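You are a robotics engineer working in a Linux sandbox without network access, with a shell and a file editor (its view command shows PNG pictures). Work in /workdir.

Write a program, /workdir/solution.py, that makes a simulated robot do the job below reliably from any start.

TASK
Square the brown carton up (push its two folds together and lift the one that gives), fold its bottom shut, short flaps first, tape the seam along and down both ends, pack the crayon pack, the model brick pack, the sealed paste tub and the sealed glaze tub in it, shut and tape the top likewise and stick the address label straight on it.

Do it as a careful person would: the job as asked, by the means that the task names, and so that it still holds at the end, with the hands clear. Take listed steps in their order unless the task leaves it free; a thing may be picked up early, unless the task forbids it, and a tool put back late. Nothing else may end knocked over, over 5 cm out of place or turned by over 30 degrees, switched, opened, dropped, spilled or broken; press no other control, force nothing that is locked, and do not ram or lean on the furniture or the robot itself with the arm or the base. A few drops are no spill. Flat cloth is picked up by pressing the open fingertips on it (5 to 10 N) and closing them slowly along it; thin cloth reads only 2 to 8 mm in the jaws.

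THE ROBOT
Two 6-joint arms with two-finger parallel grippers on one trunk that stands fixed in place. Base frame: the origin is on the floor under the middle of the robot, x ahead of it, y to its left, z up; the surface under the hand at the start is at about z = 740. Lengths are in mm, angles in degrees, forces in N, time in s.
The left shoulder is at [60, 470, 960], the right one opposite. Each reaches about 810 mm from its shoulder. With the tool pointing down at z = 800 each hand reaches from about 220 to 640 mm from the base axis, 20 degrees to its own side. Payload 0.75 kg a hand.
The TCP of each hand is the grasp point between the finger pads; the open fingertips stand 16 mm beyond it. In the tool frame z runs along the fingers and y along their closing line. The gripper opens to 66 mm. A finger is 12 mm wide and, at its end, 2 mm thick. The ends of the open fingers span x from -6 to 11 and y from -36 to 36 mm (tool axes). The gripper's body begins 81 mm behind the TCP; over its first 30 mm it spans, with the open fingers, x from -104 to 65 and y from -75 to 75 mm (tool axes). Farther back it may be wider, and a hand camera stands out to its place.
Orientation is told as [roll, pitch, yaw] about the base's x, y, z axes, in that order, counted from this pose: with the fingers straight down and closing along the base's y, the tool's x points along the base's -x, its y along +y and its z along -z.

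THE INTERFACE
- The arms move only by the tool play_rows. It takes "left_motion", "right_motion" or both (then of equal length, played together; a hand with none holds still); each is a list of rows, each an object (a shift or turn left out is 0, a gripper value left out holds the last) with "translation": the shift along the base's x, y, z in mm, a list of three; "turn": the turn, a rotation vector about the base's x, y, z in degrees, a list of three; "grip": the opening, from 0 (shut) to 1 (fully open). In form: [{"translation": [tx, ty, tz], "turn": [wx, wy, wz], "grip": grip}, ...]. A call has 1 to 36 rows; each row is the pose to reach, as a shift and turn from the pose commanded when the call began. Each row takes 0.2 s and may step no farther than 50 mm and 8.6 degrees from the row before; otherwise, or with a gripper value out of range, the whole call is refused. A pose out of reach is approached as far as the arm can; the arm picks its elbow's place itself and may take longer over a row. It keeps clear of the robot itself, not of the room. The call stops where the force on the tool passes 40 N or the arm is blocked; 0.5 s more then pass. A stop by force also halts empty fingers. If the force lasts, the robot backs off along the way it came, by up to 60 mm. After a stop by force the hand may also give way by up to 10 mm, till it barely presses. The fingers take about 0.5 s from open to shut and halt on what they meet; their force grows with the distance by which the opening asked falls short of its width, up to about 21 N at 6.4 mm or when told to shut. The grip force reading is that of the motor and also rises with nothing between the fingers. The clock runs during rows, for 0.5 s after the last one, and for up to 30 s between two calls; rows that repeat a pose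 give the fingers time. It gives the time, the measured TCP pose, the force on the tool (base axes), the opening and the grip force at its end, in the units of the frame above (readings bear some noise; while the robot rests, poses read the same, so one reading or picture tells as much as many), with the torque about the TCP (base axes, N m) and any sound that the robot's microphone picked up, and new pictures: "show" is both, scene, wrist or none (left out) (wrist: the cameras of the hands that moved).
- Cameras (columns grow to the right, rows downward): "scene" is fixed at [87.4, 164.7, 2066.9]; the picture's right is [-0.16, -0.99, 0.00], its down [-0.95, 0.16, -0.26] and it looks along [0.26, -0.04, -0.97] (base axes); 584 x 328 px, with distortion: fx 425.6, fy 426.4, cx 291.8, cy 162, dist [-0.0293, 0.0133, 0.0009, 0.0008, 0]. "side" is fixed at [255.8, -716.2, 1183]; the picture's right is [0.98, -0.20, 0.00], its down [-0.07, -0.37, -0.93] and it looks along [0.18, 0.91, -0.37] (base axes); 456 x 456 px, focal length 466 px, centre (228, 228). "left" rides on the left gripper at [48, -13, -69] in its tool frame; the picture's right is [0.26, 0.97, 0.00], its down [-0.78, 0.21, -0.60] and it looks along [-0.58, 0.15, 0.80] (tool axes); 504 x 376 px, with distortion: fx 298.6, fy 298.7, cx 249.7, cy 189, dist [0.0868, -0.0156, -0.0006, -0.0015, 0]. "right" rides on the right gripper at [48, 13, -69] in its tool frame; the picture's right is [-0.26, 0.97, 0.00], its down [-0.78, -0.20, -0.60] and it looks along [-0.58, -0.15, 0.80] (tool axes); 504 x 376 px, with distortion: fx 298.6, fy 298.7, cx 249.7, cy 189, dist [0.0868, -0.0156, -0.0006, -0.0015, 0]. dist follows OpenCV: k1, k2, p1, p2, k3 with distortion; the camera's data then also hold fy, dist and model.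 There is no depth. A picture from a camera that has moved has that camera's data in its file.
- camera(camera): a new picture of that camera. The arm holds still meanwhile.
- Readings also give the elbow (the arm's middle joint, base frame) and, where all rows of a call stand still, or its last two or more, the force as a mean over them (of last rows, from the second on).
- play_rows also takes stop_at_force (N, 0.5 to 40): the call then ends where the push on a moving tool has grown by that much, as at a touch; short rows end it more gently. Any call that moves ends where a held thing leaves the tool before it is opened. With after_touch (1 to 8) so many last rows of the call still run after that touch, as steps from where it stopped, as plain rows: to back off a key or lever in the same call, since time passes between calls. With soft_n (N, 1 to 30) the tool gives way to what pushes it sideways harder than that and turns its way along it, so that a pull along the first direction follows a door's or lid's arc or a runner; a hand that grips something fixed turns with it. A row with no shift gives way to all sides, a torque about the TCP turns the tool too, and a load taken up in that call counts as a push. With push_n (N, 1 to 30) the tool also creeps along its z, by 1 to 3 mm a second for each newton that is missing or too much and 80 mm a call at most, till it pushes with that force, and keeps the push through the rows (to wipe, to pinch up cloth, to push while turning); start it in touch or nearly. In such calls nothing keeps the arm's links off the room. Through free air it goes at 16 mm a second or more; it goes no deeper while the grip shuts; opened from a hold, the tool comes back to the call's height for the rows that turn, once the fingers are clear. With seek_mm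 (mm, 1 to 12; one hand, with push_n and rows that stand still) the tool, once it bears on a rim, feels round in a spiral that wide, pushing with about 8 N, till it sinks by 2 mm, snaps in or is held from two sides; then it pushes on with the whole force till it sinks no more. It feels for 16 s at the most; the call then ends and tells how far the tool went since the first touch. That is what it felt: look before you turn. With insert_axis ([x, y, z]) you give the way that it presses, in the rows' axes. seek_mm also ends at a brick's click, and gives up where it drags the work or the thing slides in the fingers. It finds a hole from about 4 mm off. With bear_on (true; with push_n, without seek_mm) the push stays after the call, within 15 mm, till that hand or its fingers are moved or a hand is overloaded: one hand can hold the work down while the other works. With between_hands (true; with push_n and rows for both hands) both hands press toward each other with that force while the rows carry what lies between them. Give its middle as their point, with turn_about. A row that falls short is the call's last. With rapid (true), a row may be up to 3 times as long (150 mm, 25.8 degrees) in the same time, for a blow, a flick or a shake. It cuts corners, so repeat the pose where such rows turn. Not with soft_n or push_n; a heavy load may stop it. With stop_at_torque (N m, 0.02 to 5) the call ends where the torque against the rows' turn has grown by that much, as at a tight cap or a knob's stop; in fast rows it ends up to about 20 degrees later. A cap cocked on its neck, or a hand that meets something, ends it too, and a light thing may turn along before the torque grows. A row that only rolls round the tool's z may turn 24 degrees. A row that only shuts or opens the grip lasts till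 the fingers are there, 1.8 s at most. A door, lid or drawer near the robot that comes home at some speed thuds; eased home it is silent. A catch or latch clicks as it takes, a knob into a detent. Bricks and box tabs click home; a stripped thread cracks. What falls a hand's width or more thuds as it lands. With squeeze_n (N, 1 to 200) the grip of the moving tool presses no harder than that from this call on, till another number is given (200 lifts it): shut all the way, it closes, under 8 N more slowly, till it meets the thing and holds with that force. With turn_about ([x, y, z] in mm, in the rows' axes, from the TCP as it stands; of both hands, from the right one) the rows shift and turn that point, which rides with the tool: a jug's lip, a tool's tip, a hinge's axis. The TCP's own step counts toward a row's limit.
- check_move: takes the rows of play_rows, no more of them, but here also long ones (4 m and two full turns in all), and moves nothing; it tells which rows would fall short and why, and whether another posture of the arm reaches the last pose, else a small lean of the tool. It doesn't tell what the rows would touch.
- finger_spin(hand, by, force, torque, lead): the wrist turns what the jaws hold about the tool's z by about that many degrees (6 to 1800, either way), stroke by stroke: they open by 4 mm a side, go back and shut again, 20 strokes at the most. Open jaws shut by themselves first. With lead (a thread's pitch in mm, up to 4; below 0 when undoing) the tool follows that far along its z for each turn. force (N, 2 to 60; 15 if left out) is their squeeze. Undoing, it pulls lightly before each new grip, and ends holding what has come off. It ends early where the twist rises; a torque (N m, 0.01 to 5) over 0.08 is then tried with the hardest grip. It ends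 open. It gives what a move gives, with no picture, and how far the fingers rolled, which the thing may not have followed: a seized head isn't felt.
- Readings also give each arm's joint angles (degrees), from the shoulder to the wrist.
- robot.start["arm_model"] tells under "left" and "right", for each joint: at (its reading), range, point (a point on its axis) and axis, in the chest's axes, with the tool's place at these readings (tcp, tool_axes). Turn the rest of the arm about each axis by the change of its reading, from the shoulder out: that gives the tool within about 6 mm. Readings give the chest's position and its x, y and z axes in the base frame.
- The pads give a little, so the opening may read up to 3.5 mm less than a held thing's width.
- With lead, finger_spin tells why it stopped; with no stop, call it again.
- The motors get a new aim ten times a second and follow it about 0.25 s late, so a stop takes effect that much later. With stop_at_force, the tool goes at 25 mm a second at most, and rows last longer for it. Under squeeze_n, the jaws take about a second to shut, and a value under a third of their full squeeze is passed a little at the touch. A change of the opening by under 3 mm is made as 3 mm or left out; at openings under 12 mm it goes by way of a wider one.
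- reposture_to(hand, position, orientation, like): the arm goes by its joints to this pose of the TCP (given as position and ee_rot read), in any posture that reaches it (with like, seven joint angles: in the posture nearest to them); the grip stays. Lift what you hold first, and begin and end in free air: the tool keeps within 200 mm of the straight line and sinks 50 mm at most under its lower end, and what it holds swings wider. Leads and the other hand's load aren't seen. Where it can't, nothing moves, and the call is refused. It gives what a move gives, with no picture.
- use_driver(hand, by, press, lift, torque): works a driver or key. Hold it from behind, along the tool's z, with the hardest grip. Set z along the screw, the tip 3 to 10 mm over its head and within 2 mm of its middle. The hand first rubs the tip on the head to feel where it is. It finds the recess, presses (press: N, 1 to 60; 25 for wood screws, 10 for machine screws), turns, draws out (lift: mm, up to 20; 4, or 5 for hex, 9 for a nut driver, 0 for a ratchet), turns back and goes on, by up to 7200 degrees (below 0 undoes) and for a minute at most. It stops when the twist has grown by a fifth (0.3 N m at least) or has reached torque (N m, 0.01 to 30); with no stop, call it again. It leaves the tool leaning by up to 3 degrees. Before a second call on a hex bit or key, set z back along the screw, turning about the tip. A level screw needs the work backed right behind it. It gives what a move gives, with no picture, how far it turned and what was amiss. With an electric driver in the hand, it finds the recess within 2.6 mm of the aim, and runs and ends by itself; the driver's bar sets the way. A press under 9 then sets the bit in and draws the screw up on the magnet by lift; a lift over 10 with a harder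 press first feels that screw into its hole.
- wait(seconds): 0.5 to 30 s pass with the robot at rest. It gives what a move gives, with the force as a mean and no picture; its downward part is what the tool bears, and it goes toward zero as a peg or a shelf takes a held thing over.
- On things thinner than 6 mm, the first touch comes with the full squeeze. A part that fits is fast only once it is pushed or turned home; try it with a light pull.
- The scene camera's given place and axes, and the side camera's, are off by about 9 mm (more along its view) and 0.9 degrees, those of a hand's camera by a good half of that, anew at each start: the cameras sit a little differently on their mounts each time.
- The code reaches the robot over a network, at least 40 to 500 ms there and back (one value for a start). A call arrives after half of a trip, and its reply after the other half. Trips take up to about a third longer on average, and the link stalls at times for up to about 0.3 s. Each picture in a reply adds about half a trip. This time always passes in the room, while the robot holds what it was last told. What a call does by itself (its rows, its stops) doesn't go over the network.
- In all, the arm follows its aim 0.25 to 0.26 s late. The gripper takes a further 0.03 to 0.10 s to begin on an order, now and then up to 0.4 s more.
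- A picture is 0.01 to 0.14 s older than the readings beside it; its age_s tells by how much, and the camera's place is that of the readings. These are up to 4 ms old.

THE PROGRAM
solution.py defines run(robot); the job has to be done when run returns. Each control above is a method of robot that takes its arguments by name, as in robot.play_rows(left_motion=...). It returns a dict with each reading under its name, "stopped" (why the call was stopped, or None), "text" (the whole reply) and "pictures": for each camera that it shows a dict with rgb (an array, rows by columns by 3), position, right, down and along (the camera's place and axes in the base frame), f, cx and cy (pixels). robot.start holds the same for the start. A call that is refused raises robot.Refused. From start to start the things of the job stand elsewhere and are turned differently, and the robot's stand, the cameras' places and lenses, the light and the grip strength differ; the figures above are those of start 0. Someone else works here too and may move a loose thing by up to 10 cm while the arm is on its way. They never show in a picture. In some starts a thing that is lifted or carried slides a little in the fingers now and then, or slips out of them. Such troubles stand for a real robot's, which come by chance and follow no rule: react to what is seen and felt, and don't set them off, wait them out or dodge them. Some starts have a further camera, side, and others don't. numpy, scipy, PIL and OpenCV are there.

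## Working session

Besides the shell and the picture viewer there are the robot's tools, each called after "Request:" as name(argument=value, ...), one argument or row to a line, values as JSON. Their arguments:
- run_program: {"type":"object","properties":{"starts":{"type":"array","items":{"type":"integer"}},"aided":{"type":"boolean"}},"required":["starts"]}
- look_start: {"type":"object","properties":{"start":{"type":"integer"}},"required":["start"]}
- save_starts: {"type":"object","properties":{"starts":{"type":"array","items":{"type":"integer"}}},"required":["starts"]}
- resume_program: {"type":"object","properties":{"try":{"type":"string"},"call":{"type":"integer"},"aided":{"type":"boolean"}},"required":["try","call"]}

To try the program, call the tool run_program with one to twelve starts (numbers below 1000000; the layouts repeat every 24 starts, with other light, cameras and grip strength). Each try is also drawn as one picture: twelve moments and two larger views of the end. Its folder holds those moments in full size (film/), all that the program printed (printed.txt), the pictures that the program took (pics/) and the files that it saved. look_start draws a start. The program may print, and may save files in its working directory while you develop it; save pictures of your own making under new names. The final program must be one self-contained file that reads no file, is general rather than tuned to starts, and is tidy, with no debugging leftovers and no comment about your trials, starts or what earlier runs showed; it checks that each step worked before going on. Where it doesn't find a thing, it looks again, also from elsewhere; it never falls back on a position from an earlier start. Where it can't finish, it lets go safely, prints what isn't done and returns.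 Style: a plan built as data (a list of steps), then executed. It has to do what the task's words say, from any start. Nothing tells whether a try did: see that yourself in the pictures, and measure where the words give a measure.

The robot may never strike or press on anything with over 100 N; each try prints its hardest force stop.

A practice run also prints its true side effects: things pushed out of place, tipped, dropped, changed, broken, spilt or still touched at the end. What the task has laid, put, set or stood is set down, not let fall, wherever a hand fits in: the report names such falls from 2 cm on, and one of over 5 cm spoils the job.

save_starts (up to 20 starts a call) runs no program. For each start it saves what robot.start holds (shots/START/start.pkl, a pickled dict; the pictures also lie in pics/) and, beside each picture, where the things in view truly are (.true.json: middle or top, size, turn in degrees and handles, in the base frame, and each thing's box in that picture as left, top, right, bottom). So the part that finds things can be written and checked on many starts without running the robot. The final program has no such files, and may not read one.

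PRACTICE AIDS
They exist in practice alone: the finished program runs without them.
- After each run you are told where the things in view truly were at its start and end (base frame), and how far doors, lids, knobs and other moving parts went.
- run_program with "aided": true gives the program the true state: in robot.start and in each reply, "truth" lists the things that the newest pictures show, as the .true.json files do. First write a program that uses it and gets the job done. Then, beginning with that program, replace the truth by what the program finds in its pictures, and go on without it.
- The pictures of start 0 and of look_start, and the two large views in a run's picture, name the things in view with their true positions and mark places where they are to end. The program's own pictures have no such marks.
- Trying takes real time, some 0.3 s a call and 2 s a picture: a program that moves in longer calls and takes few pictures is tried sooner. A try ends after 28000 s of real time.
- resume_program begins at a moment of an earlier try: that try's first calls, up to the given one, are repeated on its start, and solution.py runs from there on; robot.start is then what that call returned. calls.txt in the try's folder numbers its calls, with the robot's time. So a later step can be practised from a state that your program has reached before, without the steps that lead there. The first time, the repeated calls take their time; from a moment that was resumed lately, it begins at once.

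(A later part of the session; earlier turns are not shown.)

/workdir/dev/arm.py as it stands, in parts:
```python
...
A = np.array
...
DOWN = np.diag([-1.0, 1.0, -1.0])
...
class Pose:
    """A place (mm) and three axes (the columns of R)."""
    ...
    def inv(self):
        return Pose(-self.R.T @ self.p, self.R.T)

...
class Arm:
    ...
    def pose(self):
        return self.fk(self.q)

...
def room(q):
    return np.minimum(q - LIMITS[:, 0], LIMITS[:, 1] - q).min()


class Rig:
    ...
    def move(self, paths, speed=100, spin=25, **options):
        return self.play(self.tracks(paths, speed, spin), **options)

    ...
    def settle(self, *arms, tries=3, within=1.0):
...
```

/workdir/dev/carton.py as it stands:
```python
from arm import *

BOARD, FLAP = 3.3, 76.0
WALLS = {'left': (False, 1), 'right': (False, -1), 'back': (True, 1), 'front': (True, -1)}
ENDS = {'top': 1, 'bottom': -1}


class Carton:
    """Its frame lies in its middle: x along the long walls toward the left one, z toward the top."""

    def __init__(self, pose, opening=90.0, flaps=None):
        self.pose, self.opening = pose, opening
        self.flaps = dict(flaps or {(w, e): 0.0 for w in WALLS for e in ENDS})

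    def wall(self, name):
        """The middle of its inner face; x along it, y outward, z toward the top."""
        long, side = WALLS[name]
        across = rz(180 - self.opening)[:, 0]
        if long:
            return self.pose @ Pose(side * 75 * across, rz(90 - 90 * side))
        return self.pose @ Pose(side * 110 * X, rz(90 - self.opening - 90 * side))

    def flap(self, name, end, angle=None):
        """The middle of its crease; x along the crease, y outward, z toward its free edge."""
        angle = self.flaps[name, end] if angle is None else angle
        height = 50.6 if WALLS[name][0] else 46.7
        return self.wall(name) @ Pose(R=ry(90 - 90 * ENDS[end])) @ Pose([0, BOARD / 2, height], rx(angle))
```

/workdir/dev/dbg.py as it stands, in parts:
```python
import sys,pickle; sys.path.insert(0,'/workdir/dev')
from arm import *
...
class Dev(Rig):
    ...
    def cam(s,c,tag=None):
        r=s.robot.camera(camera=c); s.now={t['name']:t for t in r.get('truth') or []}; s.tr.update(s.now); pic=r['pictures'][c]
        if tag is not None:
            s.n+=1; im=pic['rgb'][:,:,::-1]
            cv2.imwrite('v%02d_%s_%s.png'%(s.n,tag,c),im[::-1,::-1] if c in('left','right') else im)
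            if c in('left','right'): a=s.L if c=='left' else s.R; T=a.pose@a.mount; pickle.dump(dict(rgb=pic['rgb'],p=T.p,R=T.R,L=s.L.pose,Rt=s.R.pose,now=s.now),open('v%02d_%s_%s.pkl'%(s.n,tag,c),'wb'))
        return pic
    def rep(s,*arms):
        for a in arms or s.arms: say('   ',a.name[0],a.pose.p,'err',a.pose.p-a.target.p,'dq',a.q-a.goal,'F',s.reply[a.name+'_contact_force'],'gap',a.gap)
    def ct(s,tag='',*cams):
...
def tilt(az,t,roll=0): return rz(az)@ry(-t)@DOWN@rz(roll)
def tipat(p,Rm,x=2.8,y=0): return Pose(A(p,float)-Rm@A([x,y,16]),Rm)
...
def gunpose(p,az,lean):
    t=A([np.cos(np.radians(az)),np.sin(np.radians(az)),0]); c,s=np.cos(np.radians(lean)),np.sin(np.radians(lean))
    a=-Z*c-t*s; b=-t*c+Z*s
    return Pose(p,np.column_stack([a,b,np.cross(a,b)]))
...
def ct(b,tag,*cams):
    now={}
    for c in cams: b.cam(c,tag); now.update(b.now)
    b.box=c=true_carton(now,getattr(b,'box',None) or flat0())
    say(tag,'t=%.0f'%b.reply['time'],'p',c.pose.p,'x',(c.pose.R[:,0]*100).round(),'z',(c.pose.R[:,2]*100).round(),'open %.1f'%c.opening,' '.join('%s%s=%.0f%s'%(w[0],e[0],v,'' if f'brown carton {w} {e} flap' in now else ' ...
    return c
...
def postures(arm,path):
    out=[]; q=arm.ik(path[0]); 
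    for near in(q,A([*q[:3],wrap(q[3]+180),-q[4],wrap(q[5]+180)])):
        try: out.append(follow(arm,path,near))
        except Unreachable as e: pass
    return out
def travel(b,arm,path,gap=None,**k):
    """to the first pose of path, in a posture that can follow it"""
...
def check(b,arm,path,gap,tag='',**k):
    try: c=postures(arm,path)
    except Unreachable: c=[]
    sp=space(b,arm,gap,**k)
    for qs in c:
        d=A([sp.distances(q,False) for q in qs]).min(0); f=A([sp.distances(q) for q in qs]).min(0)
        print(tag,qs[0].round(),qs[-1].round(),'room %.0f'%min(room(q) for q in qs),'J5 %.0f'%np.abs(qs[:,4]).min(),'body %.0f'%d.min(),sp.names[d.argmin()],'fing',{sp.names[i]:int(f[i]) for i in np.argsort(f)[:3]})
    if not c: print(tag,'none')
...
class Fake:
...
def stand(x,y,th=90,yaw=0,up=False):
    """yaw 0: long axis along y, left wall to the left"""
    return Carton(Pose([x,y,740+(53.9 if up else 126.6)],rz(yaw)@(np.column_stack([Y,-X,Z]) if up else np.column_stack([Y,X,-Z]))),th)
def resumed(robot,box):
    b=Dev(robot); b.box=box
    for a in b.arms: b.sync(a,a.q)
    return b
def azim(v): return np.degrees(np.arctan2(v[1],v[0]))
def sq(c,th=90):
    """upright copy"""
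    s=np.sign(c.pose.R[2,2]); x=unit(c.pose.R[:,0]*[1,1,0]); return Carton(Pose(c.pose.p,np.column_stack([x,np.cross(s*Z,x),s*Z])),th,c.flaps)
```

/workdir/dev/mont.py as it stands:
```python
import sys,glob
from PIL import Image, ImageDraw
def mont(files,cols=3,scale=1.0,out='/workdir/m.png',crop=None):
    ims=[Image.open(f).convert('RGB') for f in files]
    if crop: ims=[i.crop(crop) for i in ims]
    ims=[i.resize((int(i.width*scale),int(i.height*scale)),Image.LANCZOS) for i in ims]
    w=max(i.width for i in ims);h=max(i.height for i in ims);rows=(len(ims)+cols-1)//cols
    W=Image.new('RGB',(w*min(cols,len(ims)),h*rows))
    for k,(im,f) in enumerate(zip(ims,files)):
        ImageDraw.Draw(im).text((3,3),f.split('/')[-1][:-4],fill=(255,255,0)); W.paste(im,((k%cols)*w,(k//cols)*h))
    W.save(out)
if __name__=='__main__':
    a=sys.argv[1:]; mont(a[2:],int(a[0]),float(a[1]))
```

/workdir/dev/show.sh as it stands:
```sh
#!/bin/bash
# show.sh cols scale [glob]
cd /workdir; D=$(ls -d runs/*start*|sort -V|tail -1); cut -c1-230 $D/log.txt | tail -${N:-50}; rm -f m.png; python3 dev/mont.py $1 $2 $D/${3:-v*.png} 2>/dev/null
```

```bash
cd /workdir; ls runs | tail -5; tail -3 runs/033*/calls.txt; cat runs/033*/log.txt | cut -c1-220 | tail -12; ls start0/pics; cat start0/pics/000_scene.true.json 2>/dev/null | head -c 3000
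```

```text
029_start22
030_start22
031_start22
032_start22
033_start22
214 352.4 s play_rows
215 352.4 s camera
216 352.6 s camera
a10 t=349 p [438.  -59.4 866.4] x [100.   1.   0.] z [   0.    0. -100.] open 88.8 lt=0? lb=86 rt=-0? rb=86 bt=0 bb=-1 ft=1 fb=9 rms 0.2
    l [438.3  27.5 962.6] err [ 0.8 -0.1  0.1] dq [ 0.   0.  -0.   0.2 -0.2 -0.1] F [-8.2, 10.5, 2.5] gap 60.0
    r [439.1 -66.4 922.8] err [ 1.1 -0.6  7.5] dq [-0.1 -1.   0.3 -0.1 -0.3 -0. ] F [-0.4, -1.9, 8.3] gap 58.2
a20 t=350 p [440.9 -62.2 866.4] x [100.   1.   0.] z [   0.    0. -100.] open 88.8 lt=0? lb=86 rt=-0? rb=86 bt=1 bb=-1 ft=-0 fb=12 rms 0.2
    l [441.3  22.3 962. ] err [3.8 3.1 1.5] dq [-0.5  0.  -0.1  0.1  0.4  0.2] F [-8.4, 13.2, 5.0] gap 60.0
    r [442.  -69.4 922.5] err [ 4.  -3.6  7.2] dq [-0.5 -0.9  0.3 -0.2 -0.2 -0.5] F [-0.1, -3.2, 6.9] gap 58.2
a35 t=351 p [442.5 -64.4 866.4] x [100.   1.   0.] z [   0.    0. -100.] open 88.8 lt=0? lb=86 rt=-0? rb=86 bt=2 bb=-1 ft=-1 fb=23 rms 0.3
    l [443.1  12.7 959.5] err [5.5 5.3 4.5] dq [-0.8 -0.3  0.   0.1  0.4  0.7] F [-8.4, 13.1, 7.2] gap 60.3
    r [443.9 -71.3 922.3] err [ 5.9 -5.5  7.1] dq [-0.7 -0.9  0.3 -0.3 -0.2 -0.6] F [-0.3, -3.4, 7.2] gap 58.2
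a50 t=352 p [442.6 -64.9 866.4] x [100.   1.   0.] z [   0.    0. -100.] open 89.0 lt=0? lb=87 rt=-0? rb=87 bt=3 bb=-1 ft=-1 fb=41 rms 0.2
    l [442.6   1.4 953.2] err [5.  4.1 6.7] dq [-0.6 -0.5  0.1  0.5  0.3  0.9] F [-6.1, 10.9, 9.4] gap 60.3
    r [444.  -71.8 921.9] err [ 6.  -5.9  6.6] dq [-0.8 -0.9  0.3 -0.4 -0.2 -0.3] F [0.9, -3.3, 5.1] gap 58.0
000_left.json
000_left.png
000_right.json
000_right.png
000_scene.json
000_scene.png
000_side.json
000_side.png
```

View /workdir/start0/pics/000_side.png

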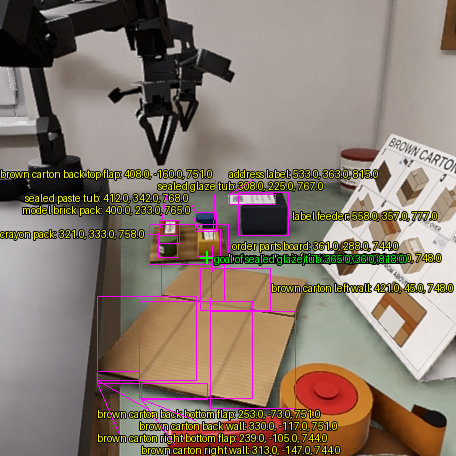

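```bash
cd /workdir; cat > solution.py <<'E'
import sys; sys.path.insert(0,'/workdir/dev')
from dbg import *
def run(robot):
    b=resumed(robot,stand(438,-59,90,-90)); L,R=b.arms; c=sq(b.ct('start','scene','side'))
    az=azim(c.pose.R[:,1]); top=c.pose([0,0,-46.7])
    def H(z): return tipat(top+[0,-36,z],tilt(az,0,0))
    def P(w,a,r=50,t=80,out=2): return tipat(c.flap(w,'bottom',a)([0,out,r]),tilt(az+(180 if w=='back' else 0),t,180),7)
    N=lambda w,a,f:-c.flap(w,'bottom',a).R[:,1]*f
    b.travel(R,[H(95),H(-10)],gap=66); b.move({R:H(35)}); b.settle(R)
    b.move({R:H(-12)},speed=20); b.ct('wedge','scene'); b.rep(R)
    b.cam('side','held')
    b.travel(L,[P('front',0,out=25),P('front',60),P('front',90,t=55)],gap=60); b.move({L:P('front',0)},speed=40)
    for a,t in((15,80),(35,80),(55,70),(75,60),(92,55)):
        f=N('front',a,8)
        b.move({L:P('front',a,t=t)},speed=40,forces={L:f,R:-f*[1,1,0]}); b.ct('a%d'%a,'scene'); b.rep()
    b.cam('side','front')
    b.move({R:H(110)},speed=60,forces={R:0*X}); c=sq(b.ct('out','scene','side'))
    b.travel(R,[P('back',0,out=25),P('back',60),P('back',90,t=55)],gap=60); b.move({R:P('back',0)},speed=40)
    for a,t in((15,80),(35,80),(55,70),(75,60),(92,55)):
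        f=N('back',a,8)
        b.move({R:P('back',a,t=t)},speed=40,forces={R:f,L:-f*[1,1,0]-12*Z}); b.ct('b%d'%a,'scene'); b.rep()
    b.cam('side','both'); robot.wait(seconds=5)
    b.move({L:L.target+[0,30,70],R:R.target+[0,-30,70]},forces={L:0*X,R:0*X}); b.ct('free','scene','side')
E
python3 - <<'E'
import sys; sys.path.insert(0,'/workdir/dev')
from dbg import *
b=Dev(Fake()); c=b.box=stand(438,-59,90,-90); L,R=b.arms
c.flaps['left','bottom']=c.flaps['right','bottom']=88
az=azim(c.pose.R[:,1]); top=c.pose([0,0,-46.7]); print(az)
def H(z): return tipat(top+[0,-36,z],tilt(az,0,0))
def P(w,a,r=50,t=80,out=2): return tipat(c.flap(w,'bottom',a)([0,out,r]),tilt(az+(180 if w=='back' else 0),t,180),7)
b.check(R,[H(95),H(-10)],66,'wedge',other=False)
b.check(L,[P('front',0,out=25),P('front',60),P('front',90,t=55)],60,'front',other=False)
b.check(R,[P('back',0,out=25),P('back',60),P('back',90,t=55)],60,'back',other=False)
E
```

```text
-90.0
wedge [ 43.  38.  39.   4. 102. 137.] [ 43.  37.  61.   4.  81. 137.] room 24 J5 81 body 11 ('back', 'bottom') fing {('left', 'bottom'): -2, ('right', 'bottom'): -2, ('back', 'bottom'): 11}
front [30. 32. 96. 98. 65. 51.] [40. 38. 76. 61. 48. 90.] room 30 J5 48 body -0 ('front', 'bottom') fing {('front', 'bottom'): -12, ('right', 'bottom'): -2, ('left', 'bottom'): -2}
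front [  30.   32.   96.  -82.  -57. -129.] [  40.   38.   76. -119.  -41.  -90.] room 30 J5 41 body -0 ('front', 'bottom') fing {('front', 'bottom'): -12, ('left', 'bottom'): -2, ('right', 'bottom'): -2}
back [ 13.  24. 111.  96.  73.  49.] [ 27.  24. 100.  74.  50.  74.] room 41 J5 50 body -0 ('back', 'bottom') fing {('back', 'bottom'): -12, ('left', 'bottom'): -2, ('right', 'bottom'): -2}
back [  13.   24.  111.  -84.  -74. -131.] [  27.   24.  100. -106.  -51. -106.] room 31 J5 51 body -0 ('back', 'bottom') fing {('back', 'bottom'): -12, ('left', 'bottom'): -2, ('right', 'bottom'): -2}
```

Request:
resume_program(
  try="032",
  call=180,
  aided=true,
)

```text
refused: try: one of 022_start22, 023_start22, 024_start22, 025_start22, 026_start22, 027_start22, 028_start22, 029_start22, 030_start22, 031_start22, 032_start22, 033_start22
```

```bash
cd /workdir; dev/show.sh 3 0.8 'v*_[hfb][ero][lot][dnhe]*side.png'
```

```text
start t=328 p [438.  -59.2 866.4] x [100.   1.  -0.] z [  -0.    0. -100.] open 88.9 lt=0? lb=73 rt=-0 rb=70 bt=0 bb=-1 ft=0? fb=-1 rms 0.3
  travel r 2 [ 45.  43.  30.   7. 103. -41.] [ 45.  40.  56.   7.  80. -42.] clear 65 ('back', 'bottom')
z20 t=336 p [438.  -59.2 866.4] x [100.   1.  -0.] z [  -0.    0. -100.] open 88.9 lt=0? lb=73 rt=-0 rb=70 bt=0 bb=-1 ft=1 fb=-1 rms 0.2
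    r [438.  -67.  949.4] err [ 0.  -1.1  0.2] dq [ 0.  -0.3  0.5 -0.2 -0.3  0.2] F [14.9, 14.5, 1.4] gap 65.3
z12 t=338 p [437.8 -59.2 866.5] x [100.   1.  -0.] z [  -0.    0. -100.] open 88.8 lt=0? lb=73 rt=-0 rb=71 bt=0 bb=-1 ft=1 fb=-1 rms 0.2
    r [438.1 -66.  943.4] err [ 0.2 -0.1  2.1] dq [ 0.  -0.4  0.3 -0.1 -0.3  0.4] F [6.6, 6.0, 4.8] gap 65.3
z4 t=339 p [437.1 -59.3 866.4] x [100.   0.   0.] z [   0.    0. -100.] open 88.8 lt=0 lb=76 rt=-0? rb=76 bt=0 bb=-1 ft=1 fb=-1 rms 0.2
    r [438.3 -66.4 935.9] err [ 0.3 -0.5  2.6] dq [-0.  -0.5  0.3 -0.1 -0.3  0.3] F [7.5, 7.7, 7.9] gap 62.8
z-4 t=340 p [437.1 -59.2 866.4] x [100.   0.   0.] z [   0.    0. -100.] open 88.8 lt=0 lb=80 rt=-0? rb=80 bt=-0 bb=-1 ft=1 fb=-1 rms 0.3
    r [438.3 -66.3 930.2] err [ 0.3 -0.4  4.9] dq [ 0.  -0.7  0.3 -0.2 -0.2  0.2] F [6.8, 7.7, 8.9] gap 60.3
z-10 t=341 p [437.1 -58.6 866.4] x [100.   0.   0.] z [   0.   -0. -100.] open 88.8 lt=0 lb=84 rt=-0? rb=83 bt=-0 bb=-1 ft=2 fb=-1 rms 0.3
    r [438.2 -65.6 926.2] err [0.2 0.2 6.9] dq [ 0.  -0.9  0.2 -0.1 -0.2  0.2] F [4.1, 4.3, 9.9] gap 58.9
z-14 t=342 p [437.1 -58.5 866.4] x [100.   0.   0.] z [   0.   -0. -100.] open 88.8 lt=0 lb=85 rt=-0? rb=85 bt=-0 bb=-1 ft=2 fb=-1 rms 0.2
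    r [438.3 -65.7 923.9] err [0.4 0.1 8.6] dq [ 0.  -1.   0.2 -0.1 -0.2  0.3] F [3.0, 2.5, 10.2] gap 58.2
  travel l 2 [30. 31. 97. 98. 64. 51.] [ 37.  40.  86. 102.  58.  52.] clear 22 ('front', 'bottom')
a10 t=349 p [438.  -59.4 866.4] x [100.   1.   0.] z [   0.    0. -100.] open 88.8 lt=0? lb=86 rt=-0? rb=86 bt=0 bb=-1 ft=1 fb=9 rms 0.2
    l [438.3  27.5 962.6] err [ 0.8 -0.1  0.1] dq [ 0.   0.  -0.   0.2 -0.2 -0.1] F [-8.2, 10.5, 2.5] gap 60.0
    r [439.1 -66.4 922.8] err [ 1.1 -0.6  7.5] dq [-0.1 -1.   0.3 -0.1 -0.3 -0. ] F [-0.4, -1.9, 8.3] gap 58.2
a20 t=350 p [440.9 -62.2 866.4] x [100.   1.   0.] z [   0.    0. -100.] open 88.8 lt=0? lb=86 rt=-0? rb=86 bt=1 bb=-1 ft=-0 fb=12 rms 0.2
    l [441.3  22.3 962. ] err [3.8 3.1 1.5] dq [-0.5  0.  -0.1  0.1  0.4  0.2] F [-8.4, 13.2, 5.0] gap 60.0
    r [442.  -69.4 922.5] err [ 4.  -3.6  7.2] dq [-0.5 -0.9  0.3 -0.2 -0.2 -0.5] F [-0.1, -3.2, 6.9] gap 58.2
a35 t=351 p [442.5 -64.4 866.4] x [100.   1.   0.] z [   0.    0. -100.] open 88.8 lt=0? lb=86 rt=-0? rb=86 bt=2 bb=-1 ft=-1 fb=23 rms 0.3
    l [443.1  12.7 959.5] err [5.5 5.3 4.5] dq [-0.8 -0.3  0.   0.1  0.4  0.7] F [-8.4, 13.1, 7.2] gap 60.3
    r [443.9 -71.3 922.3] err [ 5.9 -5.5  7.1] dq [-0.7 -0.9  0.3 -0.3 -0.2 -0.6] F [-0.3, -3.4, 7.2] gap 58.2
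a50 t=352 p [442.6 -64.9 866.4] x [100.   1.   0.] z [   0.    0. -100.] open 89.0 lt=0? lb=87 rt=-0? rb=87 bt=3 bb=-1 ft=-1 fb=41 rms 0.2
    l [442.6   1.4 953.2] err [5.  4.1 6.7] dq [-0.6 -0.5  0.1  0.5  0.3  0.9] F [-6.1, 10.9, 9.4] gap 60.3
    r [444.  -71.8 921.9] err [ 6.  -5.9  6.6] dq [-0.8 -0.9  0.3 -0.4 -0.2 -0.3] F [0.9, -3.3, 5.1] gap 58.0
```

Request:
resume_program(
  try="032_start22",
  call=180,
  aided=true,
)

```text
start 22: the program ran to its end; ended at 376 s after 52 calls; force stops 0; side effects: none; picture: runs/034_start22/film.png
truly, at the start (base frame, mm): crayon pack middle [305.0, 290.0, 758.0], turned -90.0 degrees; brown carton inside top [350.0, -10.0, 818.0], turned -90.0 degrees; model brick pack middle [395.0, 200.0, 765.0], turned -90.0 degrees; sealed paste tub middle [395.0, 310.0, 768.0], turned -90.0 degrees; sealed glaze tub middle [305.0, 182.0, 767.0], turned -90.0 degrees; address label middle [529.0, 245.0, 815.0], turned -90.0 degrees; label feeder middle [555.0, 245.0, 777.0], turned -90.0 degrees; brown carton left bottom flap middle [310.0, 25.0, 748.0], turned to 0.0 degrees (shut 90.0, open 0.0); brown carton front bottom flap middle [306.0, -10.0, 742.0], turned to 0.0 degrees (shut 90.0, open 0.0); brown carton left wall middle [395.0, 25.0, 748.0], turned to 2.0 degrees (shut 90.0, open 0.0); order parts board middle [350.0, 250.0, 744.0], turned -90.0 degrees; brown carton back wall middle [395.0, -160.0, 751.0], turned to 178.0 degrees (shut 90.0, open 0.0); brown carton back bottom flap middle [306.0, -160.0, 751.0], turned to 0.0 degrees (shut 90.0, open 0.0); brown carton left top flap middle [480.0, 25.0, 748.0], turned to 0.0 degrees (shut 90.0, open 0.0); brown carton front top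 flap middle [484.0, -10.0, 742.0], turned to 0.0 degrees (shut 90.0, open 0.0); brown carton right bottom flap middle [310.0, -195.0, 744.0], turned to -0.0 degrees (shut 90.0, open 0.0)
truly, at the end (base frame, mm): brown carton middle [419.0, -8.0, 866.0], turned -179.0 degrees; crayon pack middle [305.0, 290.0, 758.0], turned -90.0 degrees; brown carton inside top [421.0, -84.0, 911.0], turned -179.0 degrees; model brick pack middle [395.0, 200.0, 765.0], turned -90.0 degrees; sealed paste tub middle [395.0, 310.0, 768.0], turned -90.0 degrees; sealed glaze tub middle [305.0, 182.0, 767.0], turned -90.0 degrees; address label middle [529.0, 245.0, 815.0], turned -90.0 degrees; brown carton back bottom flap middle [423.0, -160.0, 955.0], turned to 1.4 degrees (shut 90.0, open 0.0); brown carton front bottom flap middle [419.0, -12.0, 955.0], turned to 6.6 degrees (shut 90.0, open 0.0); brown carton back wall middle [423.0, -161.0, 866.0], turned to 90.2 degrees (shut 90.0, open 0.0); brown carton left bottom flap middle [496.0, -82.0, 925.0], turned to 72.0 degrees (shut 90.0, open 0.0); brown carton right bottom flap middle [345.0, -86.0, 927.0], turned to 69.3 degrees (shut 90.0, open 0.0); brown carton left wall middle [533.0, -82.0, 866.0], turned to 89.8 degrees (shut 90.0, open 0.0); brown carton right wall middle [309.0, -87.0, 866.0], turned to 89.8 degrees (shut 90.0, open 0.0); brown carton front top flap middle [419.0, -8.0, 778.0], turned to 1.3 degrees (shut 90.0, open 0.0); brown carton back top flap middle [423.0, -162.0, 778.0], turned to -0.9 degrees (shut 90.0, open 0.0)
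truly, parts that move: brown carton left bottom flap turns from 90 (shut) to 0 (open) degrees: 0 at the start, 0 to 84.7 on the way, 72 at the end; brown carton front bottom flap turns from 90 (shut) to 0 (open) degrees: 0 at the start, -0.7 to 20.7 on the way, 6.6 at the end; brown carton left wall turns from 90 (shut) to 0 (open) degrees: 2 at the start, 2 to 90.2 on the way, 89.8 at the end; brown carton back wall turns from 90 (shut) to 0 (open) degrees: 178 at the start, 89.8 to 178 on the way, 90.2 at the end; brown carton back bottom flap turns from 90 (shut) to 0 (open) degrees: 0 at the start, -1.1 to 8.4 on the way, 1.4 at the end; brown carton left top flap turns from 90 (shut) to 0 (open) degrees: 0 at the start, 0 to 0.4 on the way, 0.4 at the end; brown carton front top flap turns from 90 (shut) to 0 (open) degrees: 0 at the start, -4.3 to 3.4 on the way, 1.3 at the end; brown carton right bottom flap turns from 90 (shut) to 0 (open) degrees: -0 at the start, -0 to 82.5 on the way, 69.3 at the end
```

```bash
cd /workdir; dev/show.sh 4 0.7 'v*_[hfb][ero][lote][dnhe]*side.png'
```

```text
start t=328 p [438.  -59.2 866.4] x [100.   1.  -0.] z [  -0.    0. -100.] open 88.9 lt=0? lb=73 rt=-0 rb=70 bt=0 bb=-1 ft=0? fb=-1 rms 0.3
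  travel r 2 [ 43.  38.  39.   4. 102. 137.] [ 43.  37.  61.   4.  81. 137.] clear 39 ('back', 'bottom')
wedge t=340 p [438.7 -58.3 866.4] x [100.   1.   0.] z [   0.   -0. -100.] open 89.2 lt=0 lb=81 rt=-0? rb=80 bt=-0 bb=-1 ft=0? fb=-1 rms 0.2
    r [440.  -96.7 928.4] err [ 2.   1.3 11.3] dq [-0.  -0.6 -1.  -0.1  0.7  0.7] F [2.2, 3.2, 11.7] gap 59.8
  travel l 2 [30. 31. 97. 98. 64. 51.] [41. 38. 76. 61. 48. 90.] clear 22 ('front', 'bottom')
a15 t=346 p [440.1 -60.7 866.4] x [100.   1.  -0.] z [  -0.   -0. -100.] open 89.3 lt=0 lb=82 rt=-0? rb=80 bt=1 bb=-1 ft=0? fb=11 rms 0.3
    l [438.6  24.6 962.5] err [1.1 1.2 0.9] dq [-0.1 -0.2  0.3  0.3 -0.1  0. ] F [-7.4, 12.6, 4.9] gap 60.0
    r [441.7 -99.4 927.1] err [ 3.7 -1.3 10.1] dq [-0.3 -0.7 -0.8 -0.1  0.6 -0. ] F [-0.4, -2.0, 9.4] gap 59.3
a35 t=348 p [444.3 -66.9 866.4] x [100.   1.   0.] z [   0.   -0. -100.] open 89.5 lt=0? lb=83 rt=-0? rb=81 bt=4 bb=-1 ft=-3 fb=20 rms 0.3
    l [442.6  12.1 961. ] err [5.  4.8 6. ] dq [-0.8 -0.3 -0.1  0.3  0.7  0.4] F [-8.1, 15.1, 10.1] gap 60.0
    r [ 446.1 -105.4  926.7] err [ 8.1 -7.3  9.6] dq [-1.  -0.6 -0.8 -0.4  0.8 -0.2] F [-0.3, -5.6, 9.2] gap 59.1
a55 t=349 p [449.  -73.  866.3] x [100.   2.   0.] z [   0.    0. -100.] open 89.5 lt=0? lb=83 rt=-0? rb=81 bt=7 bb=-1 ft=-4 fb=21 rms 0.2
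    l [450.    7.3 956.2] err [12.4 12.2 10. ] dq [-1.6 -1.3  0.5  0.  -0.1 -0.2] F [-7.4, 16.7, 5.8] gap 60.0
    r [ 450.8 -111.5  926.3] err [ 12.8 -13.4   9.2] dq [-1.8 -0.6 -0.7 -0.6  1.  -1.3] F [-2.0, -7.4, 9.0] gap 58.9
a75 t=351 p [451.  -78.2 866. ] x [100.   3.  -0.] z [  -0.    1. -100.] open 89.6 lt=0? lb=84 rt=-0? rb=82 bt=10 bb=-1 ft=-4 fb=14 rms 0.2
    l [466.8  16.4 926.3] err [29.1 29.4 -7.5] dq [-3.8  0.3  0.3 -1.2  0.3 -0.5] F [-8.8, 22.2, 5.5] gap 59.8
    r [ 453.2 -116.9  924.2] err [ 15.2 -18.9   7.1] dq [-2.3 -0.6 -0.3 -0.9  1.  -2.1] F [0.5, -9.0, 10.6] gap 58.4
a92 t=352 p [451.5 -78.6 866. ] x [100.   3.   0.] z [   0.    1. -100.] open 89.5 lt=0? lb=85 rt=-0? rb=82 bt=10 bb=-1 ft=-3 fb=8 rms 0.2
    l [473.5  18.7 918.7] err [35.7 34.2 -1.9] dq [-4.6 -0.1  0.2 -0.8  0.5 -0.5] F [-8.0, 20.0, 9.6] gap 60.0
    r [ 453.5 -117.3  923.9] err [ 15.5 -19.3   6.8] dq [-2.4 -0.6 -0.3 -0.9  1.  -2.1] F [1.9, -7.3, 9.7] gap 58.4
out t=355 p [ 439.9 -112.   866.4] x [100.  -0.  -0.] z [  -0.    0. -100.] open 90.0 lt=0 lb=72 rt=-0 rb=70 bt=10? bb=-1 ft=-1 fb=7 rms 0.2
  travel r 3 [  5.  23. 113.  91.  79.  48.] [ 20.  21. 105.  73.  54.  69.] clear 22 ('back', 'bottom')
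b15 t=364 p [ 438.1 -103.4  866.6] x [100.   1.   0.] z [   0.   -0. -100.] open 89.6 lt=0 lb=72 rt=-0? rb=70 bt=1 bb=7 ft=-1? fb=7 rms 0.3
    l [444.8  -7.2 910.1] err [  7.    8.3 -10.5] dq [-1.   0.8  0.  -0.8  0.2 -0.1] F [-1.9, 5.0, 2.4] gap 60.0
    r [ 438.7 -192.6  962.7] err [-1.3  2.   1. ] dq [ 0.3  0.  -0.1  0.   0.2 -0.2] F [-6.5, -6.6, 4.7] gap 60.5
b35 t=365 p [440.7 -95.  866.3] x [100.   2.  -0.] z [  -0.   -0. -100.] open 90.1 lt=0 lb=72 rt=-0? rb=70 bt=-3 bb=8 ft=-1? fb=7 rms 0.3
    l [454.    0.9 908.7] err [ 16.3  16.4 -12. ] dq [-2.   0.8  0.  -1.3 -0.  -0.6] F [-0.5, 9.2, 2.2] gap 60.0
    r [ 442.8 -183.3  961.4] err [ 2.7 -4.7  6.3] dq [-0.8 -0.3 -0.2  0.2  1.1  0.7] F [-8.8, -13.2, 13.3] gap 61.2
b55 t=366 p [445.4 -94.7 874.7] x [100.  -2.   0.] z [ -0. -11. -99.] open 90.1 lt=0? lb=72 rt=-0? rb=70 bt=-1 bb=8 ft=-1 fb=7 rms 0.2
    l [459.7   6.7 907.5] err [ 22.   22.2 -13.2] dq [-2.7  0.9  0.1 -1.7  0.  -0.9] F [0.8, 9.8, 2.7] gap 59.8
    r [ 447.8 -178.9  952.4] err [  7.8 -12.7   6.2] dq [-1.8 -1.   0.2 -0.4  0.1 -0.1] F [-6.5, -11.6, 2.7] gap 60.5
b75 t=368 p [446.  -90.  870.1] x [100.  -3.   0.] z [  -0.   -5. -100.] open 90.1 lt=0? lb=72 rt=-0? rb=70 bt=-1 bb=2 ft=3 fb=7 rms 0.3
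    l [462.5   9.4 907.1] err [ 24.8  24.9 -13.6] dq [-3.1  0.9  0.1 -1.8  0.  -1. ] F [0.4, 10.6, 2.0] gap 59.8
    r [ 453.8 -183.9  925.4] err [ 13.7 -25.6  -8.5] dq [-3.4  0.3  0.6 -1.2 -0.4 -0.8] F [0.5, -12.7, -3.3] gap 60.5
b92 t=369 p [447.  -87.1 866.3] x [100.  -3.   0.] z [   0.   -0. -100.] open 90.1 lt=0 lb=72 rt=-0? rb=70 bt=-2 bb=2 ft=3? fb=7 rms 0.2
    l [463.3  10.5 906.8] err [ 25.6  26.  -13.9] dq [-3.2  0.9  0.2 -1.8 -0.  -1.1] F [0.2, 11.7, 0.9] gap 59.8
    r [ 457.3 -183.9  918.2] err [ 17.3 -28.2  -2.5] dq [-4.  -0.   0.4 -0.5  0.3 -0.5] F [-8.1, -17.5, 9.6] gap 60.7
free t=376 p [421.1 -84.4 866.4] x [100.   2.   0.] z [   0.   -0. -100.] open 89.8 lt=0 lb=72 rt=-0? rb=69 bt=-1 bb=1 ft=3? fb=7 rms 0.2
```

```bash
cd /workdir
cat > solution.py <<'E'
import sys; sys.path.insert(0,'/workdir/dev')
from dbg import *
def S(c,w,h,g,t=15,roll=90,out=0):
    """outer fingertip on the wall's outer face, h under the crease"""
    F=c.flap(w,'bottom',0); Rm=tilt(azim(-F.R[:,1]),t,roll); s=np.sign(Rm[:,1]@F.R[:,1])
    return tipat(F([0,1.65+out,-h]),Rm,2.8,s*g/2)
def run(robot):
    b=resumed(robot,stand(438,-59,90,-90)); L,R=b.arms; c=sq(b.ct('start','scene','side'))
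    w='right'
    b.travel(R,[S(c,w,-60,60,out=4),S(c,w,35,60)],gap=60); b.move({R:S(c,w,-20,60,out=4)}); b.settle(R)
    for h,g in((10,60),(30,60),(38,50),(38,40),(38,30),(38,22),(38,14)):
        b.move({R:S(c,w,h,g,out=1)},speed=30,grips={R:g},hold=2); b.ct('h%d g%d'%(h,g),'side'); b.rep(R)
    b.cam('right','x')
    robot.wait(seconds=6); b.ct('held','side')
    b.move({R:S(c,w,38,60,out=3)},speed=30,grips={R:60}); b.move({R:S(c,w,-60,60,out=3)}); b.ct('free','side','scene')
    robot.wait(seconds=10); b.ct('later','scene')
E
python3 - <<'E'
import sys; sys.path.insert(0,'/workdir')
from solution import *
b=Dev(Fake()); c=b.box=stand(438,-59,90,-90); L,R=b.arms
c.flaps['left','bottom']=c.flaps['right','bottom']=140
for roll in(90,-90):
  for t in(10,15): b.check(R,[S(c,'right',-60,60,t,roll),S(c,'right',38,60,t,roll),S(c,'right',38,14,t,roll)],40,f'{roll} {t}',other=False)
E
```

```text
90 10 [ 57.  24.  69.  -5.  81. 152.] [ 59.  26.  85.  -6.  63. 157.] room 18 J5 63 body -13 ('back', 'bottom') fing {('back', 'bottom'): -13, 'right': -5, ('right', 'bottom'): -2}
90 15 [ 59.  22.  73. -10.  77. 155.] [ 61.  25.  88. -12.  60. 162.] room 13 J5 60 body -9 ('back', 'bottom') fing {('back', 'bottom'): -9, 'right': -4, ('right', 'bottom'): -2}
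90 15 [ 59.  22.  73. 170. -78. -25.] [ 61.  25.  88. 168. -61. -18.] room 5 J5 61 body -9 ('back', 'bottom') fing {('back', 'bottom'): -9, 'right': -4, ('right', 'bottom'): -2}
-90 10 [ 57.  25.  67.  -5.  82. -28.] [ 60.  27.  84.  -6.  63. -23.] room 41 J5 63 body -13 ('front', 'bottom') fing {('front', 'bottom'): -13, 'right': -5, ('right', 'bottom'): -2}
-90 15 [ 59.  23.  71. -10.  78. -25.] [ 62.  26.  87. -12.  60. -18.] room 43 J5 60 body -9 ('front', 'bottom') fing {('front', 'bottom'): -9, 'right': -4, ('right', 'bottom'): -2}
-90 15 [ 59.  23.  71. 170. -79. 155.] [ 62.  26.  87. 168. -61. 162.] room 5 J5 61 body -9 ('front', 'bottom') fing {('front', 'bottom'): -9, 'right': -4, ('right', 'bottom'): -2}
```

```bash
cd /workdir; sed -i 's/t=15,roll=90/t=24,roll=-90/; s/(38,14))/(38,16))/' solution.py
python3 - <<'E'
import sys; sys.path.insert(0,'/workdir')
from solution import *
b=Dev(Fake()); c=b.box=stand(438,-59,90,-90); L,R=b.arms
c.flaps['left','bottom']=c.flaps['right','bottom']=140
for roll in(-90,):
  for t in(20,24): b.check(R,[S(c,'right',-60,60,t,roll),S(c,'right',38,60,t,roll),S(c,'right',38,14,t,roll)],40,f'{roll} {t}',other=False)
E
```

```text
-90 20 [ 61.  21.  74. -15.  75. -22.] [ 64.  25.  90. -18.  58. -12.] room 44 J5 58 body -2 ('front', 'bottom') fing {'right': -4, ('right', 'bottom'): -2, ('front', 'bottom'): -1}
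-90 20 [ 61.  21.  74. 165. -76. 158.] [ 64.  25.  90. 162. -59. 168.] room 7 J5 59 body -2 ('front', 'bottom') fing {'right': -4, ('right', 'bottom'): -2, ('front', 'bottom'): -1}
-90 24 [ 63.  20.  77. -19.  72. -18.] [ 65.  24.  92. -23.  56.  -8.] room 45 J5 56 body 6 ('front', 'bottom') fing {'right': -4, ('right', 'bottom'): -3, ('front', 'bottom'): 5}
-90 24 [ 63.  20.  77. 161. -73. 162.] [ 65.  24.  92. 157. -57. 172.] room 3 J5 57 body 6 ('front', 'bottom') fing {'right': -4, ('right', 'bottom'): -3, ('front', 'bottom'): 5}
```

Request:
resume_program(
  try="034_start22",
  call=180,
  aided=true,
)

```text
start 22: the program ran to its end; ended at 367 s after 32 calls; force stops 0; side effects: none; picture: runs/035_start22/film.png
truly, at the start (base frame, mm): crayon pack middle [305.0, 290.0, 758.0], turned -90.0 degrees; brown carton inside top [350.0, -10.0, 818.0], turned -90.0 degrees; model brick pack middle [395.0, 200.0, 765.0], turned -90.0 degrees; sealed paste tub middle [395.0, 310.0, 768.0], turned -90.0 degrees; sealed glaze tub middle [305.0, 182.0, 767.0], turned -90.0 degrees; address label middle [529.0, 245.0, 815.0], turned -90.0 degrees; label feeder middle [555.0, 245.0, 777.0], turned -90.0 degrees; brown carton left bottom flap middle [310.0, 25.0, 748.0], turned to 0.0 degrees (shut 90.0, open 0.0); brown carton front bottom flap middle [306.0, -10.0, 742.0], turned to 0.0 degrees (shut 90.0, open 0.0); brown carton left wall middle [395.0, 25.0, 748.0], turned to 2.0 degrees (shut 90.0, open 0.0); order parts board middle [350.0, 250.0, 744.0], turned -90.0 degrees; brown carton back wall middle [395.0, -160.0, 751.0], turned to 178.0 degrees (shut 90.0, open 0.0); brown carton back bottom flap middle [306.0, -160.0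, 751.0], turned to 0.0 degrees (shut 90.0, open 0.0); brown carton left top flap middle [480.0, 25.0, 748.0], turned to 0.0 degrees (shut 90.0, open 0.0); brown carton front top flap middle [484.0, -10.0, 742.0], turned to 0.0 degrees (shut 90.0, open 0.0); brown carton right bottom flap middle [310.0, -195.0, 744.0], turned to -0.0 degrees (shut 90.0, open 0.0)
truly, at the end (base frame, mm): brown carton middle [444.0, 19.0, 866.0], turned -179.0 degrees; crayon pack middle [305.0, 290.0, 758.0], turned -90.0 degrees; brown carton inside top [446.0, -57.0, 911.0], turned -179.0 degrees; model brick pack middle [395.0, 200.0, 765.0], turned -90.0 degrees; sealed paste tub middle [395.0, 310.0, 768.0], turned -90.0 degrees; sealed glaze tub middle [305.0, 182.0, 767.0], turned -90.0 degrees; address label middle [529.0, 245.0, 815.0], turned -90.0 degrees; brown carton right bottom flap middle [371.0, -60.0, 909.0], turned to 96.1 degrees (shut 90.0, open 0.0); brown carton right wall middle [333.0, -60.0, 866.0], turned to 88.8 degrees (shut 90.0, open 0.0); brown carton front bottom flap middle [444.0, 20.0, 955.0], turned to -0.7 degrees (shut 90.0, open 0.0); brown carton back bottom flap middle [445.0, -135.0, 955.0], turned to -1.0 degrees (shut 90.0, open 0.0); brown carton back wall middle [445.0, -134.0, 866.0], turned to 91.2 degrees (shut 90.0, open 0.0); brown carton left bottom flap middle [520.0, -55.0, 925.0], turned to 72.4 degrees (shut 90.0, open 0.0); brown carton right top flap middle [333.0, -60.0, 782.0], turned to -0.0 degrees (shut 90.0, open 0.0); brown carton left wall middle [557.0, -55.0, 866.0], turned to 88.8 degrees (shut 90.0, open 0.0); brown carton front top flap middle [444.0, 19.0, 778.0], turned to 0.8 degrees (shut 90.0, open 0.0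)
truly, parts that move: brown carton left bottom flap turns from 90 (shut) to 0 (open) degrees: 0 at the start, 0 to 72.6 on the way, 72.4 at the end; brown carton front bottom flap turns from 90 (shut) to 0 (open) degrees: 0 at the start, -0.7 to 0 on the way, -0.7 at the end; brown carton left wall turns from 90 (shut) to 0 (open) degrees: 2 at the start, 2 to 88.9 on the way, 88.8 at the end; brown carton back wall turns from 90 (shut) to 0 (open) degrees: 178 at the start, 91.1 to 178 on the way, 91.2 at the end; brown carton back bottom flap turns from 90 (shut) to 0 (open) degrees: 0 at the start, -1.1 to 0 on the way, -1 at the end; brown carton left top flap turns from 90 (shut) to 0 (open) degrees: 0 at the start, 0 to 0 on the way, 0 at the end; brown carton front top flap turns from 90 (shut) to 0 (open) degrees: 0 at the start, 0 to 1.1 on the way, 0.8 at the end; brown carton right bottom flap turns from 90 (shut) to 0 (open) degrees: -0 at the start, -0 to 159.3 on the way, 96.1 at the end
STOP stopped in row 3 (right hand): the held thing left the tool; the commanded pose is now the measured one
STOP stopped in row 2 (right hand): the held thing left the tool; the commanded pose is now the measured one
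STOP stopped in row 2 (right hand): the held thing left the tool; the commanded pose is now the measured one
```

```bash
cd /workdir; dev/show.sh 3 0.8 'v*_[hfx]*[de]_side.png'
```

```text
start t=328 p [438.  -59.2 866.4] x [100.   1.  -0.] z [  -0.    0. -100.] open 88.9 lt=0? lb=73 rt=-0 rb=70 bt=0 bb=-1 ft=0? fb=-1 rms 0.3
  travel r 2 [ 63.  19.  78. -19.  72. -18.] [ 63.  25.  89. -22.  57. -12.] clear 58 ('right', 'bottom')
h10 g60 t=336 p [438.  -59.1 866.5] x [100.   1.  -0.] z [  -0.    0. -100.] open 88.9 lt=0? lb=73 rt=-0 rb=74 bt=0 bb=-1 ft=1 fb=-1 rms 0.3
    r [345.9 -57.6 931.1] err [ 1.3 -0.6  1.2] dq [-0.1  0.  -0.2 -0.3  0.3 -0. ] F [-0.5, -0.5, 5.5] gap 60.5
h30 g60 t=338 p [438.9 -58.9 866.5] x [100.   1.   0.] z [   0.    0. -100.] open 88.9 lt=0? lb=73 rt=-0 rb=95 bt=0 bb=-1 ft=1 fb=-1 rms 0.2
    r [346.9 -57.6 911.4] err [ 2.4 -0.6  1.5] dq [-0.2 -0.1 -0.  -0.2 -0.2  0. ] F [0.2, 0.9, 4.9] gap 60.5
h38 g50 t=340 p [443.  -59.1 866.5] x [100.   2.  -0.] z [  -0.    0. -100.] open 88.9 lt=0? lb=72 rt=-0 rb=109 bt=1 bb=-1 ft=1 fb=-1 rms 0.2
    r [345.  -58.3 903.3] err [ 5.  -1.3  3.5] dq [-0.4 -0.3 -0.1 -0.7 -0.2  0.1] F [1.2, 0.6, 6.5] gap 49.9
h38 g40 t=341 p [442.4 -59.1 868.5] x [100.   2.   2.] z [   2.   -0. -100.] open 88.9 lt=0? lb=72 rt=-0 rb=120 bt=1 bb=-1 ft=1 fb=-1 rms 0.2
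    r [340.4 -58.6 901.4] err [ 5.  -1.6  3.6] dq [-0.3 -0.3 -0.  -0.9 -0.1  0.4] F [5.4, 9.2, -0.5] gap 40.2
h38 g30 t=343 p [442.1 -58.5 868.2] x [100.   2.   2.] z [   2.   -0. -100.] open 88.8 lt=0? lb=72 rt=-0 rb=132 bt=1 bb=-1 ft=1 fb=-1 rms 0.3
    r [336.2 -59.  900.5] err [0. 0. 0.] dq [0. 0. 0. 0. 0. 0.] F [1.0, 1.6, 1.4] gap 29.9
h38 g22 t=344 p [444.6 -57.6 866.4] x [100.   2.   0.] z [   0.    0. -100.] open 88.8 lt=0? lb=72 rt=-0 rb=147 bt=0 bb=-1 ft=1 fb=-1 rms 0.2
    r [335.  -57.9 898.8] err [0. 0. 0.] dq [0. 0. 0. 0. 0. 0.] F [1.6, 1.4, 1.6] gap 21.2
h38 g16 t=346 p [444.6 -57.5 866.6] x [100.   2.   0.] z [   0.   -0. -100.] open 88.8 lt=0? lb=72 rt=-0 rb=159 bt=0 bb=-1 ft=1 fb=-1 rms 0.2
    r [332.6 -57.9 897.5] err [0. 0. 0.] dq [0. 0. 0. 0. 0. 0.] F [0.3, 2.2, 2.2] gap 15.0
held t=346 p [444.7 -57.5 866.6] x [100.   2.   0.] z [   0.   -0. -100.] open 88.8 lt=0? lb=72 rt=-0 rb=159 bt=0 bb=-1 ft=1 fb=-1 rms 0.2
free t=356 p [444.7 -57.5 866.4] x [100.   2.   0.] z [   0.   -0. -100.] open 88.8 lt=0? lb=72 rt=-0 rb=96 bt=0 bb=-1 ft=1? fb=-1 rms 0.2
later t=356 p [444.7 -57.4 866.4] x [100.   2.  -0.] z [  -0.    0. -100.] open 88.8 lt=0? lb=72 rt=-0 rb=96 bt=0? bb=-1 ft=1 fb=-1 rms 0.2
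```

```bash
cd /workdir
cat >> dev/dbg.py <<'E'
def straddle(c,w,e,h,g,t=24,roll=-90,out=0):
    """outer fingertip on the wall's outer face, h under the crease"""
    F=c.flap(w,e,0); Rm=tilt(azim(-F.R[:,1]),t,roll); s=np.sign(Rm[:,1]@F.R[:,1])
    return tipat(F([0,1.65+out,-h]),Rm,2.8,s*g/2)
GUN_GRIP=Pose([562.5,-445.5,769]).inv()@tipat([378,-412,744],DOWN)
def tape_path(mid,az,down=50,press=0,l0=10,l1=55,l2=30):
    t=A([np.cos(np.radians(az)),np.sin(np.radians(az)),0]); r=12-press; H=113.3; out=[]
    P=lambda s,z,l:gunpose(mid+t*s+Z*z,az,l)
    out+=[P(-H-r,-down,l0),P(-H-r,0,l0)]
    out+=[P(-H-r*np.cos(a),r*np.sin(a),l0) for a in np.radians([30,60,90])]
    out+=[P(-H+60,r,l0),P(H,r,l1)]+[P(H+r*np.cos(a),r*np.sin(a),l1) for a in np.radians([60,30,0])]+[P(H+r,-down,l1),P(H+r+5,-down,l2)]
    return out
E
python3 - <<'E'
import sys; sys.path.insert(0,'/workdir/dev')
from dbg import *
b=Dev(Fake()); L,R=b.arms; R.error=np.zeros(11)
for az in(90,105,120,135,150,165,180):
  print('az',az)
  for x in(400,430,460,490):
    row=''
    for y in(0,-30,-60,-90,-120,-150,-180):
      s=''
      for zt in(918.9,846.2):
        try: c=postures(R,[p@GUN_GRIP for p in tape_path(A([x,y,zt]),az)])
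        except Unreachable: c=[]
        if c:
            qs=max(c,key=lambda qs:min(room(q) for q in qs)); s+='%2.0f,%2.0f,%2.0f/'%(min(room(q) for q in qs),qs[:,2].min(),np.abs(qs[:,4]).min())
        else: s+='--------/'
      row+=s+' '
    print(x,row)
E
```

```text
az 90
400 --------/--------/ --------/--------/ --------/--------/ --------/--------/ --------/--------/  6,26,59/--------/ 16,50,55/ 9,53,64/ 
430 --------/--------/ --------/--------/ --------/--------/ --------/--------/ --------/--------/ --------/--------/ 14,44,51/ 6,48,61/ 
460 --------/--------/ --------/--------/ --------/--------/ --------/--------/ --------/--------/ --------/--------/ 10,37,48/ 3,42,58/ 
490 --------/--------/ --------/--------/ --------/--------/ --------/--------/ --------/--------/ --------/--------/  5,24,45/--------/ 
az 105
400 --------/--------/ --------/--------/ --------/--------/ 10,37,44/ 3,42,55/ 19,55,41/11,59,54/ 25,68,38/17,71,52/ 21,79,35/14,81,51/ 
430 --------/--------/ --------/--------/ --------/--------/  8,32,41/ 1,38,52/ 17,53,39/10,56,51/ 24,66,36/16,69,50/ 18,77,33/12,79,49/ 
460 --------/--------/ --------/--------/ --------/--------/  5,23,38/--------/ 15,49,36/ 8,52,48/ 21,63,34/15,66,48/ 16,74,32/11,77,47/ 
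490 --------/--------/ --------/--------/ --------/--------/ --------/--------/ 13,43,34/ 6,47,46/ 19,59,32/13,62,45/ 14,71,31/10,73,45/ 
az 120
400  4,20,33/--------/ 15,48,32/ 8,52,45/ 17,63,31/12,66,45/ 12,75,31/ 9,77,45/  6,85,30/ 6,87,46/ --------/ 1,96,46/ --------/--------/ 
430 --------/--------/ 14,46,30/ 7,50,42/ 14,62,29/10,64,43/  9,73,29/ 7,76,43/  2,83,29/ 3,86,44/ --------/--------/ --------/--------/ 
460 --------/--------/ 13,43,27/ 6,47,39/ 11,59,27/ 9,62,40/  5,71,28/ 5,74,41/ --------/ 1,84,43/ --------/--------/ --------/--------/ 
490 --------/--------/ 11,39,25/ 4,43,37/  8,56,25/ 7,59,38/  1,69,26/ 3,71,39/ --------/--------/ --------/--------/ --------/--------/ 
az 135
400 --------/--------/ --------/--------/ --------/--------/ --------/--------/ --------/--------/ --------/--------/ --------/--------/ 
430 --------/--------/ --------/--------/ --------/--------/ --------/--------/ --------/--------/ --------/--------/ --------/--------/ 
460 --------/--------/ --------/--------/ --------/--------/ --------/--------/ --------/--------/ --------/--------/ --------/--------/ 
490 --------/--------/ --------/--------/ --------/--------/ --------/--------/ --------/--------/ --------/--------/ --------/--------/ 
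az 150
400 --------/--------/ --------/--------/ --------/--------/ --------/--------/ --------/--------/ --------/--------/ --------/--------/ 
430 --------/--------/ --------/--------/ --------/--------/ --------/--------/ --------/--------/ --------/--------/ --------/--------/ 
460 --------/--------/ --------/--------/ --------/--------/ --------/--------/ --------/--------/ --------/--------/ --------/--------/ 
490 --------/--------/ --------/--------/ --------/--------/ --------/--------/ --------/--------/ --------/--------/ --------/--------/ 
az 165
400 --------/--------/ --------/--------/ --------/--------/ --------/--------/ --------/--------/ --------/--------/ --------/--------/ 
430 --------/--------/ --------/--------/ --------/--------/ --------/--------/ --------/--------/  1,87,43/ 0,92,61/  5,89,44/ 3,94,64/ 
460 --------/--------/ --------/--------/  1,69,40/ 0,75,53/  3,73,42/ 2,78,56/  6,76,44/ 5,81,59/  9,78,45/ 8,84,61/ 14,80,46/11,85,64/ 
490  3,44,36/ 2,52,46/  5,52,38/ 4,59,49/  7,57,41/ 6,64,52/ 10,62,43/ 8,68,56/ 13,65,45/11,71,59/ 17,68,46/14,74,62/ 21,70,48/18,76,65/ 
az 180
400 16,55,44/13,62,57/ 17,62,46/15,68,60/ 20,67,47/17,73,63/ 22,72,49/20,77,66/ 22,75,50/21,81,68/ 17,78,52/16,84,71/ 13,81,55/12,86,74/ 
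430 18,39,46/13,49,58/ 22,49,48/17,56,61/ 25,55,50/20,62,64/ 28,61,52/22,67,67/ 25,65,54/24,71,69/ 21,68,57/20,74,72/ 17,71,61/16,76,75/ 
460 --------/ 3,27,58/ 13,27,50/ 9,40,61/ 18,39,52/13,48,64/ 21,46,55/16,54,67/ 24,52,58/18,59,70/ 25,56,62/20,62,73/ 21,59,66/20,65,77/ 
490 --------/--------/ --------/--------/ --------/ 2,23,65/  8,16,58/ 7,36,68/ 15,31,61/10,43,71/ 18,38,65/12,48,74/ 19,43,69/14,51,78/ 
```

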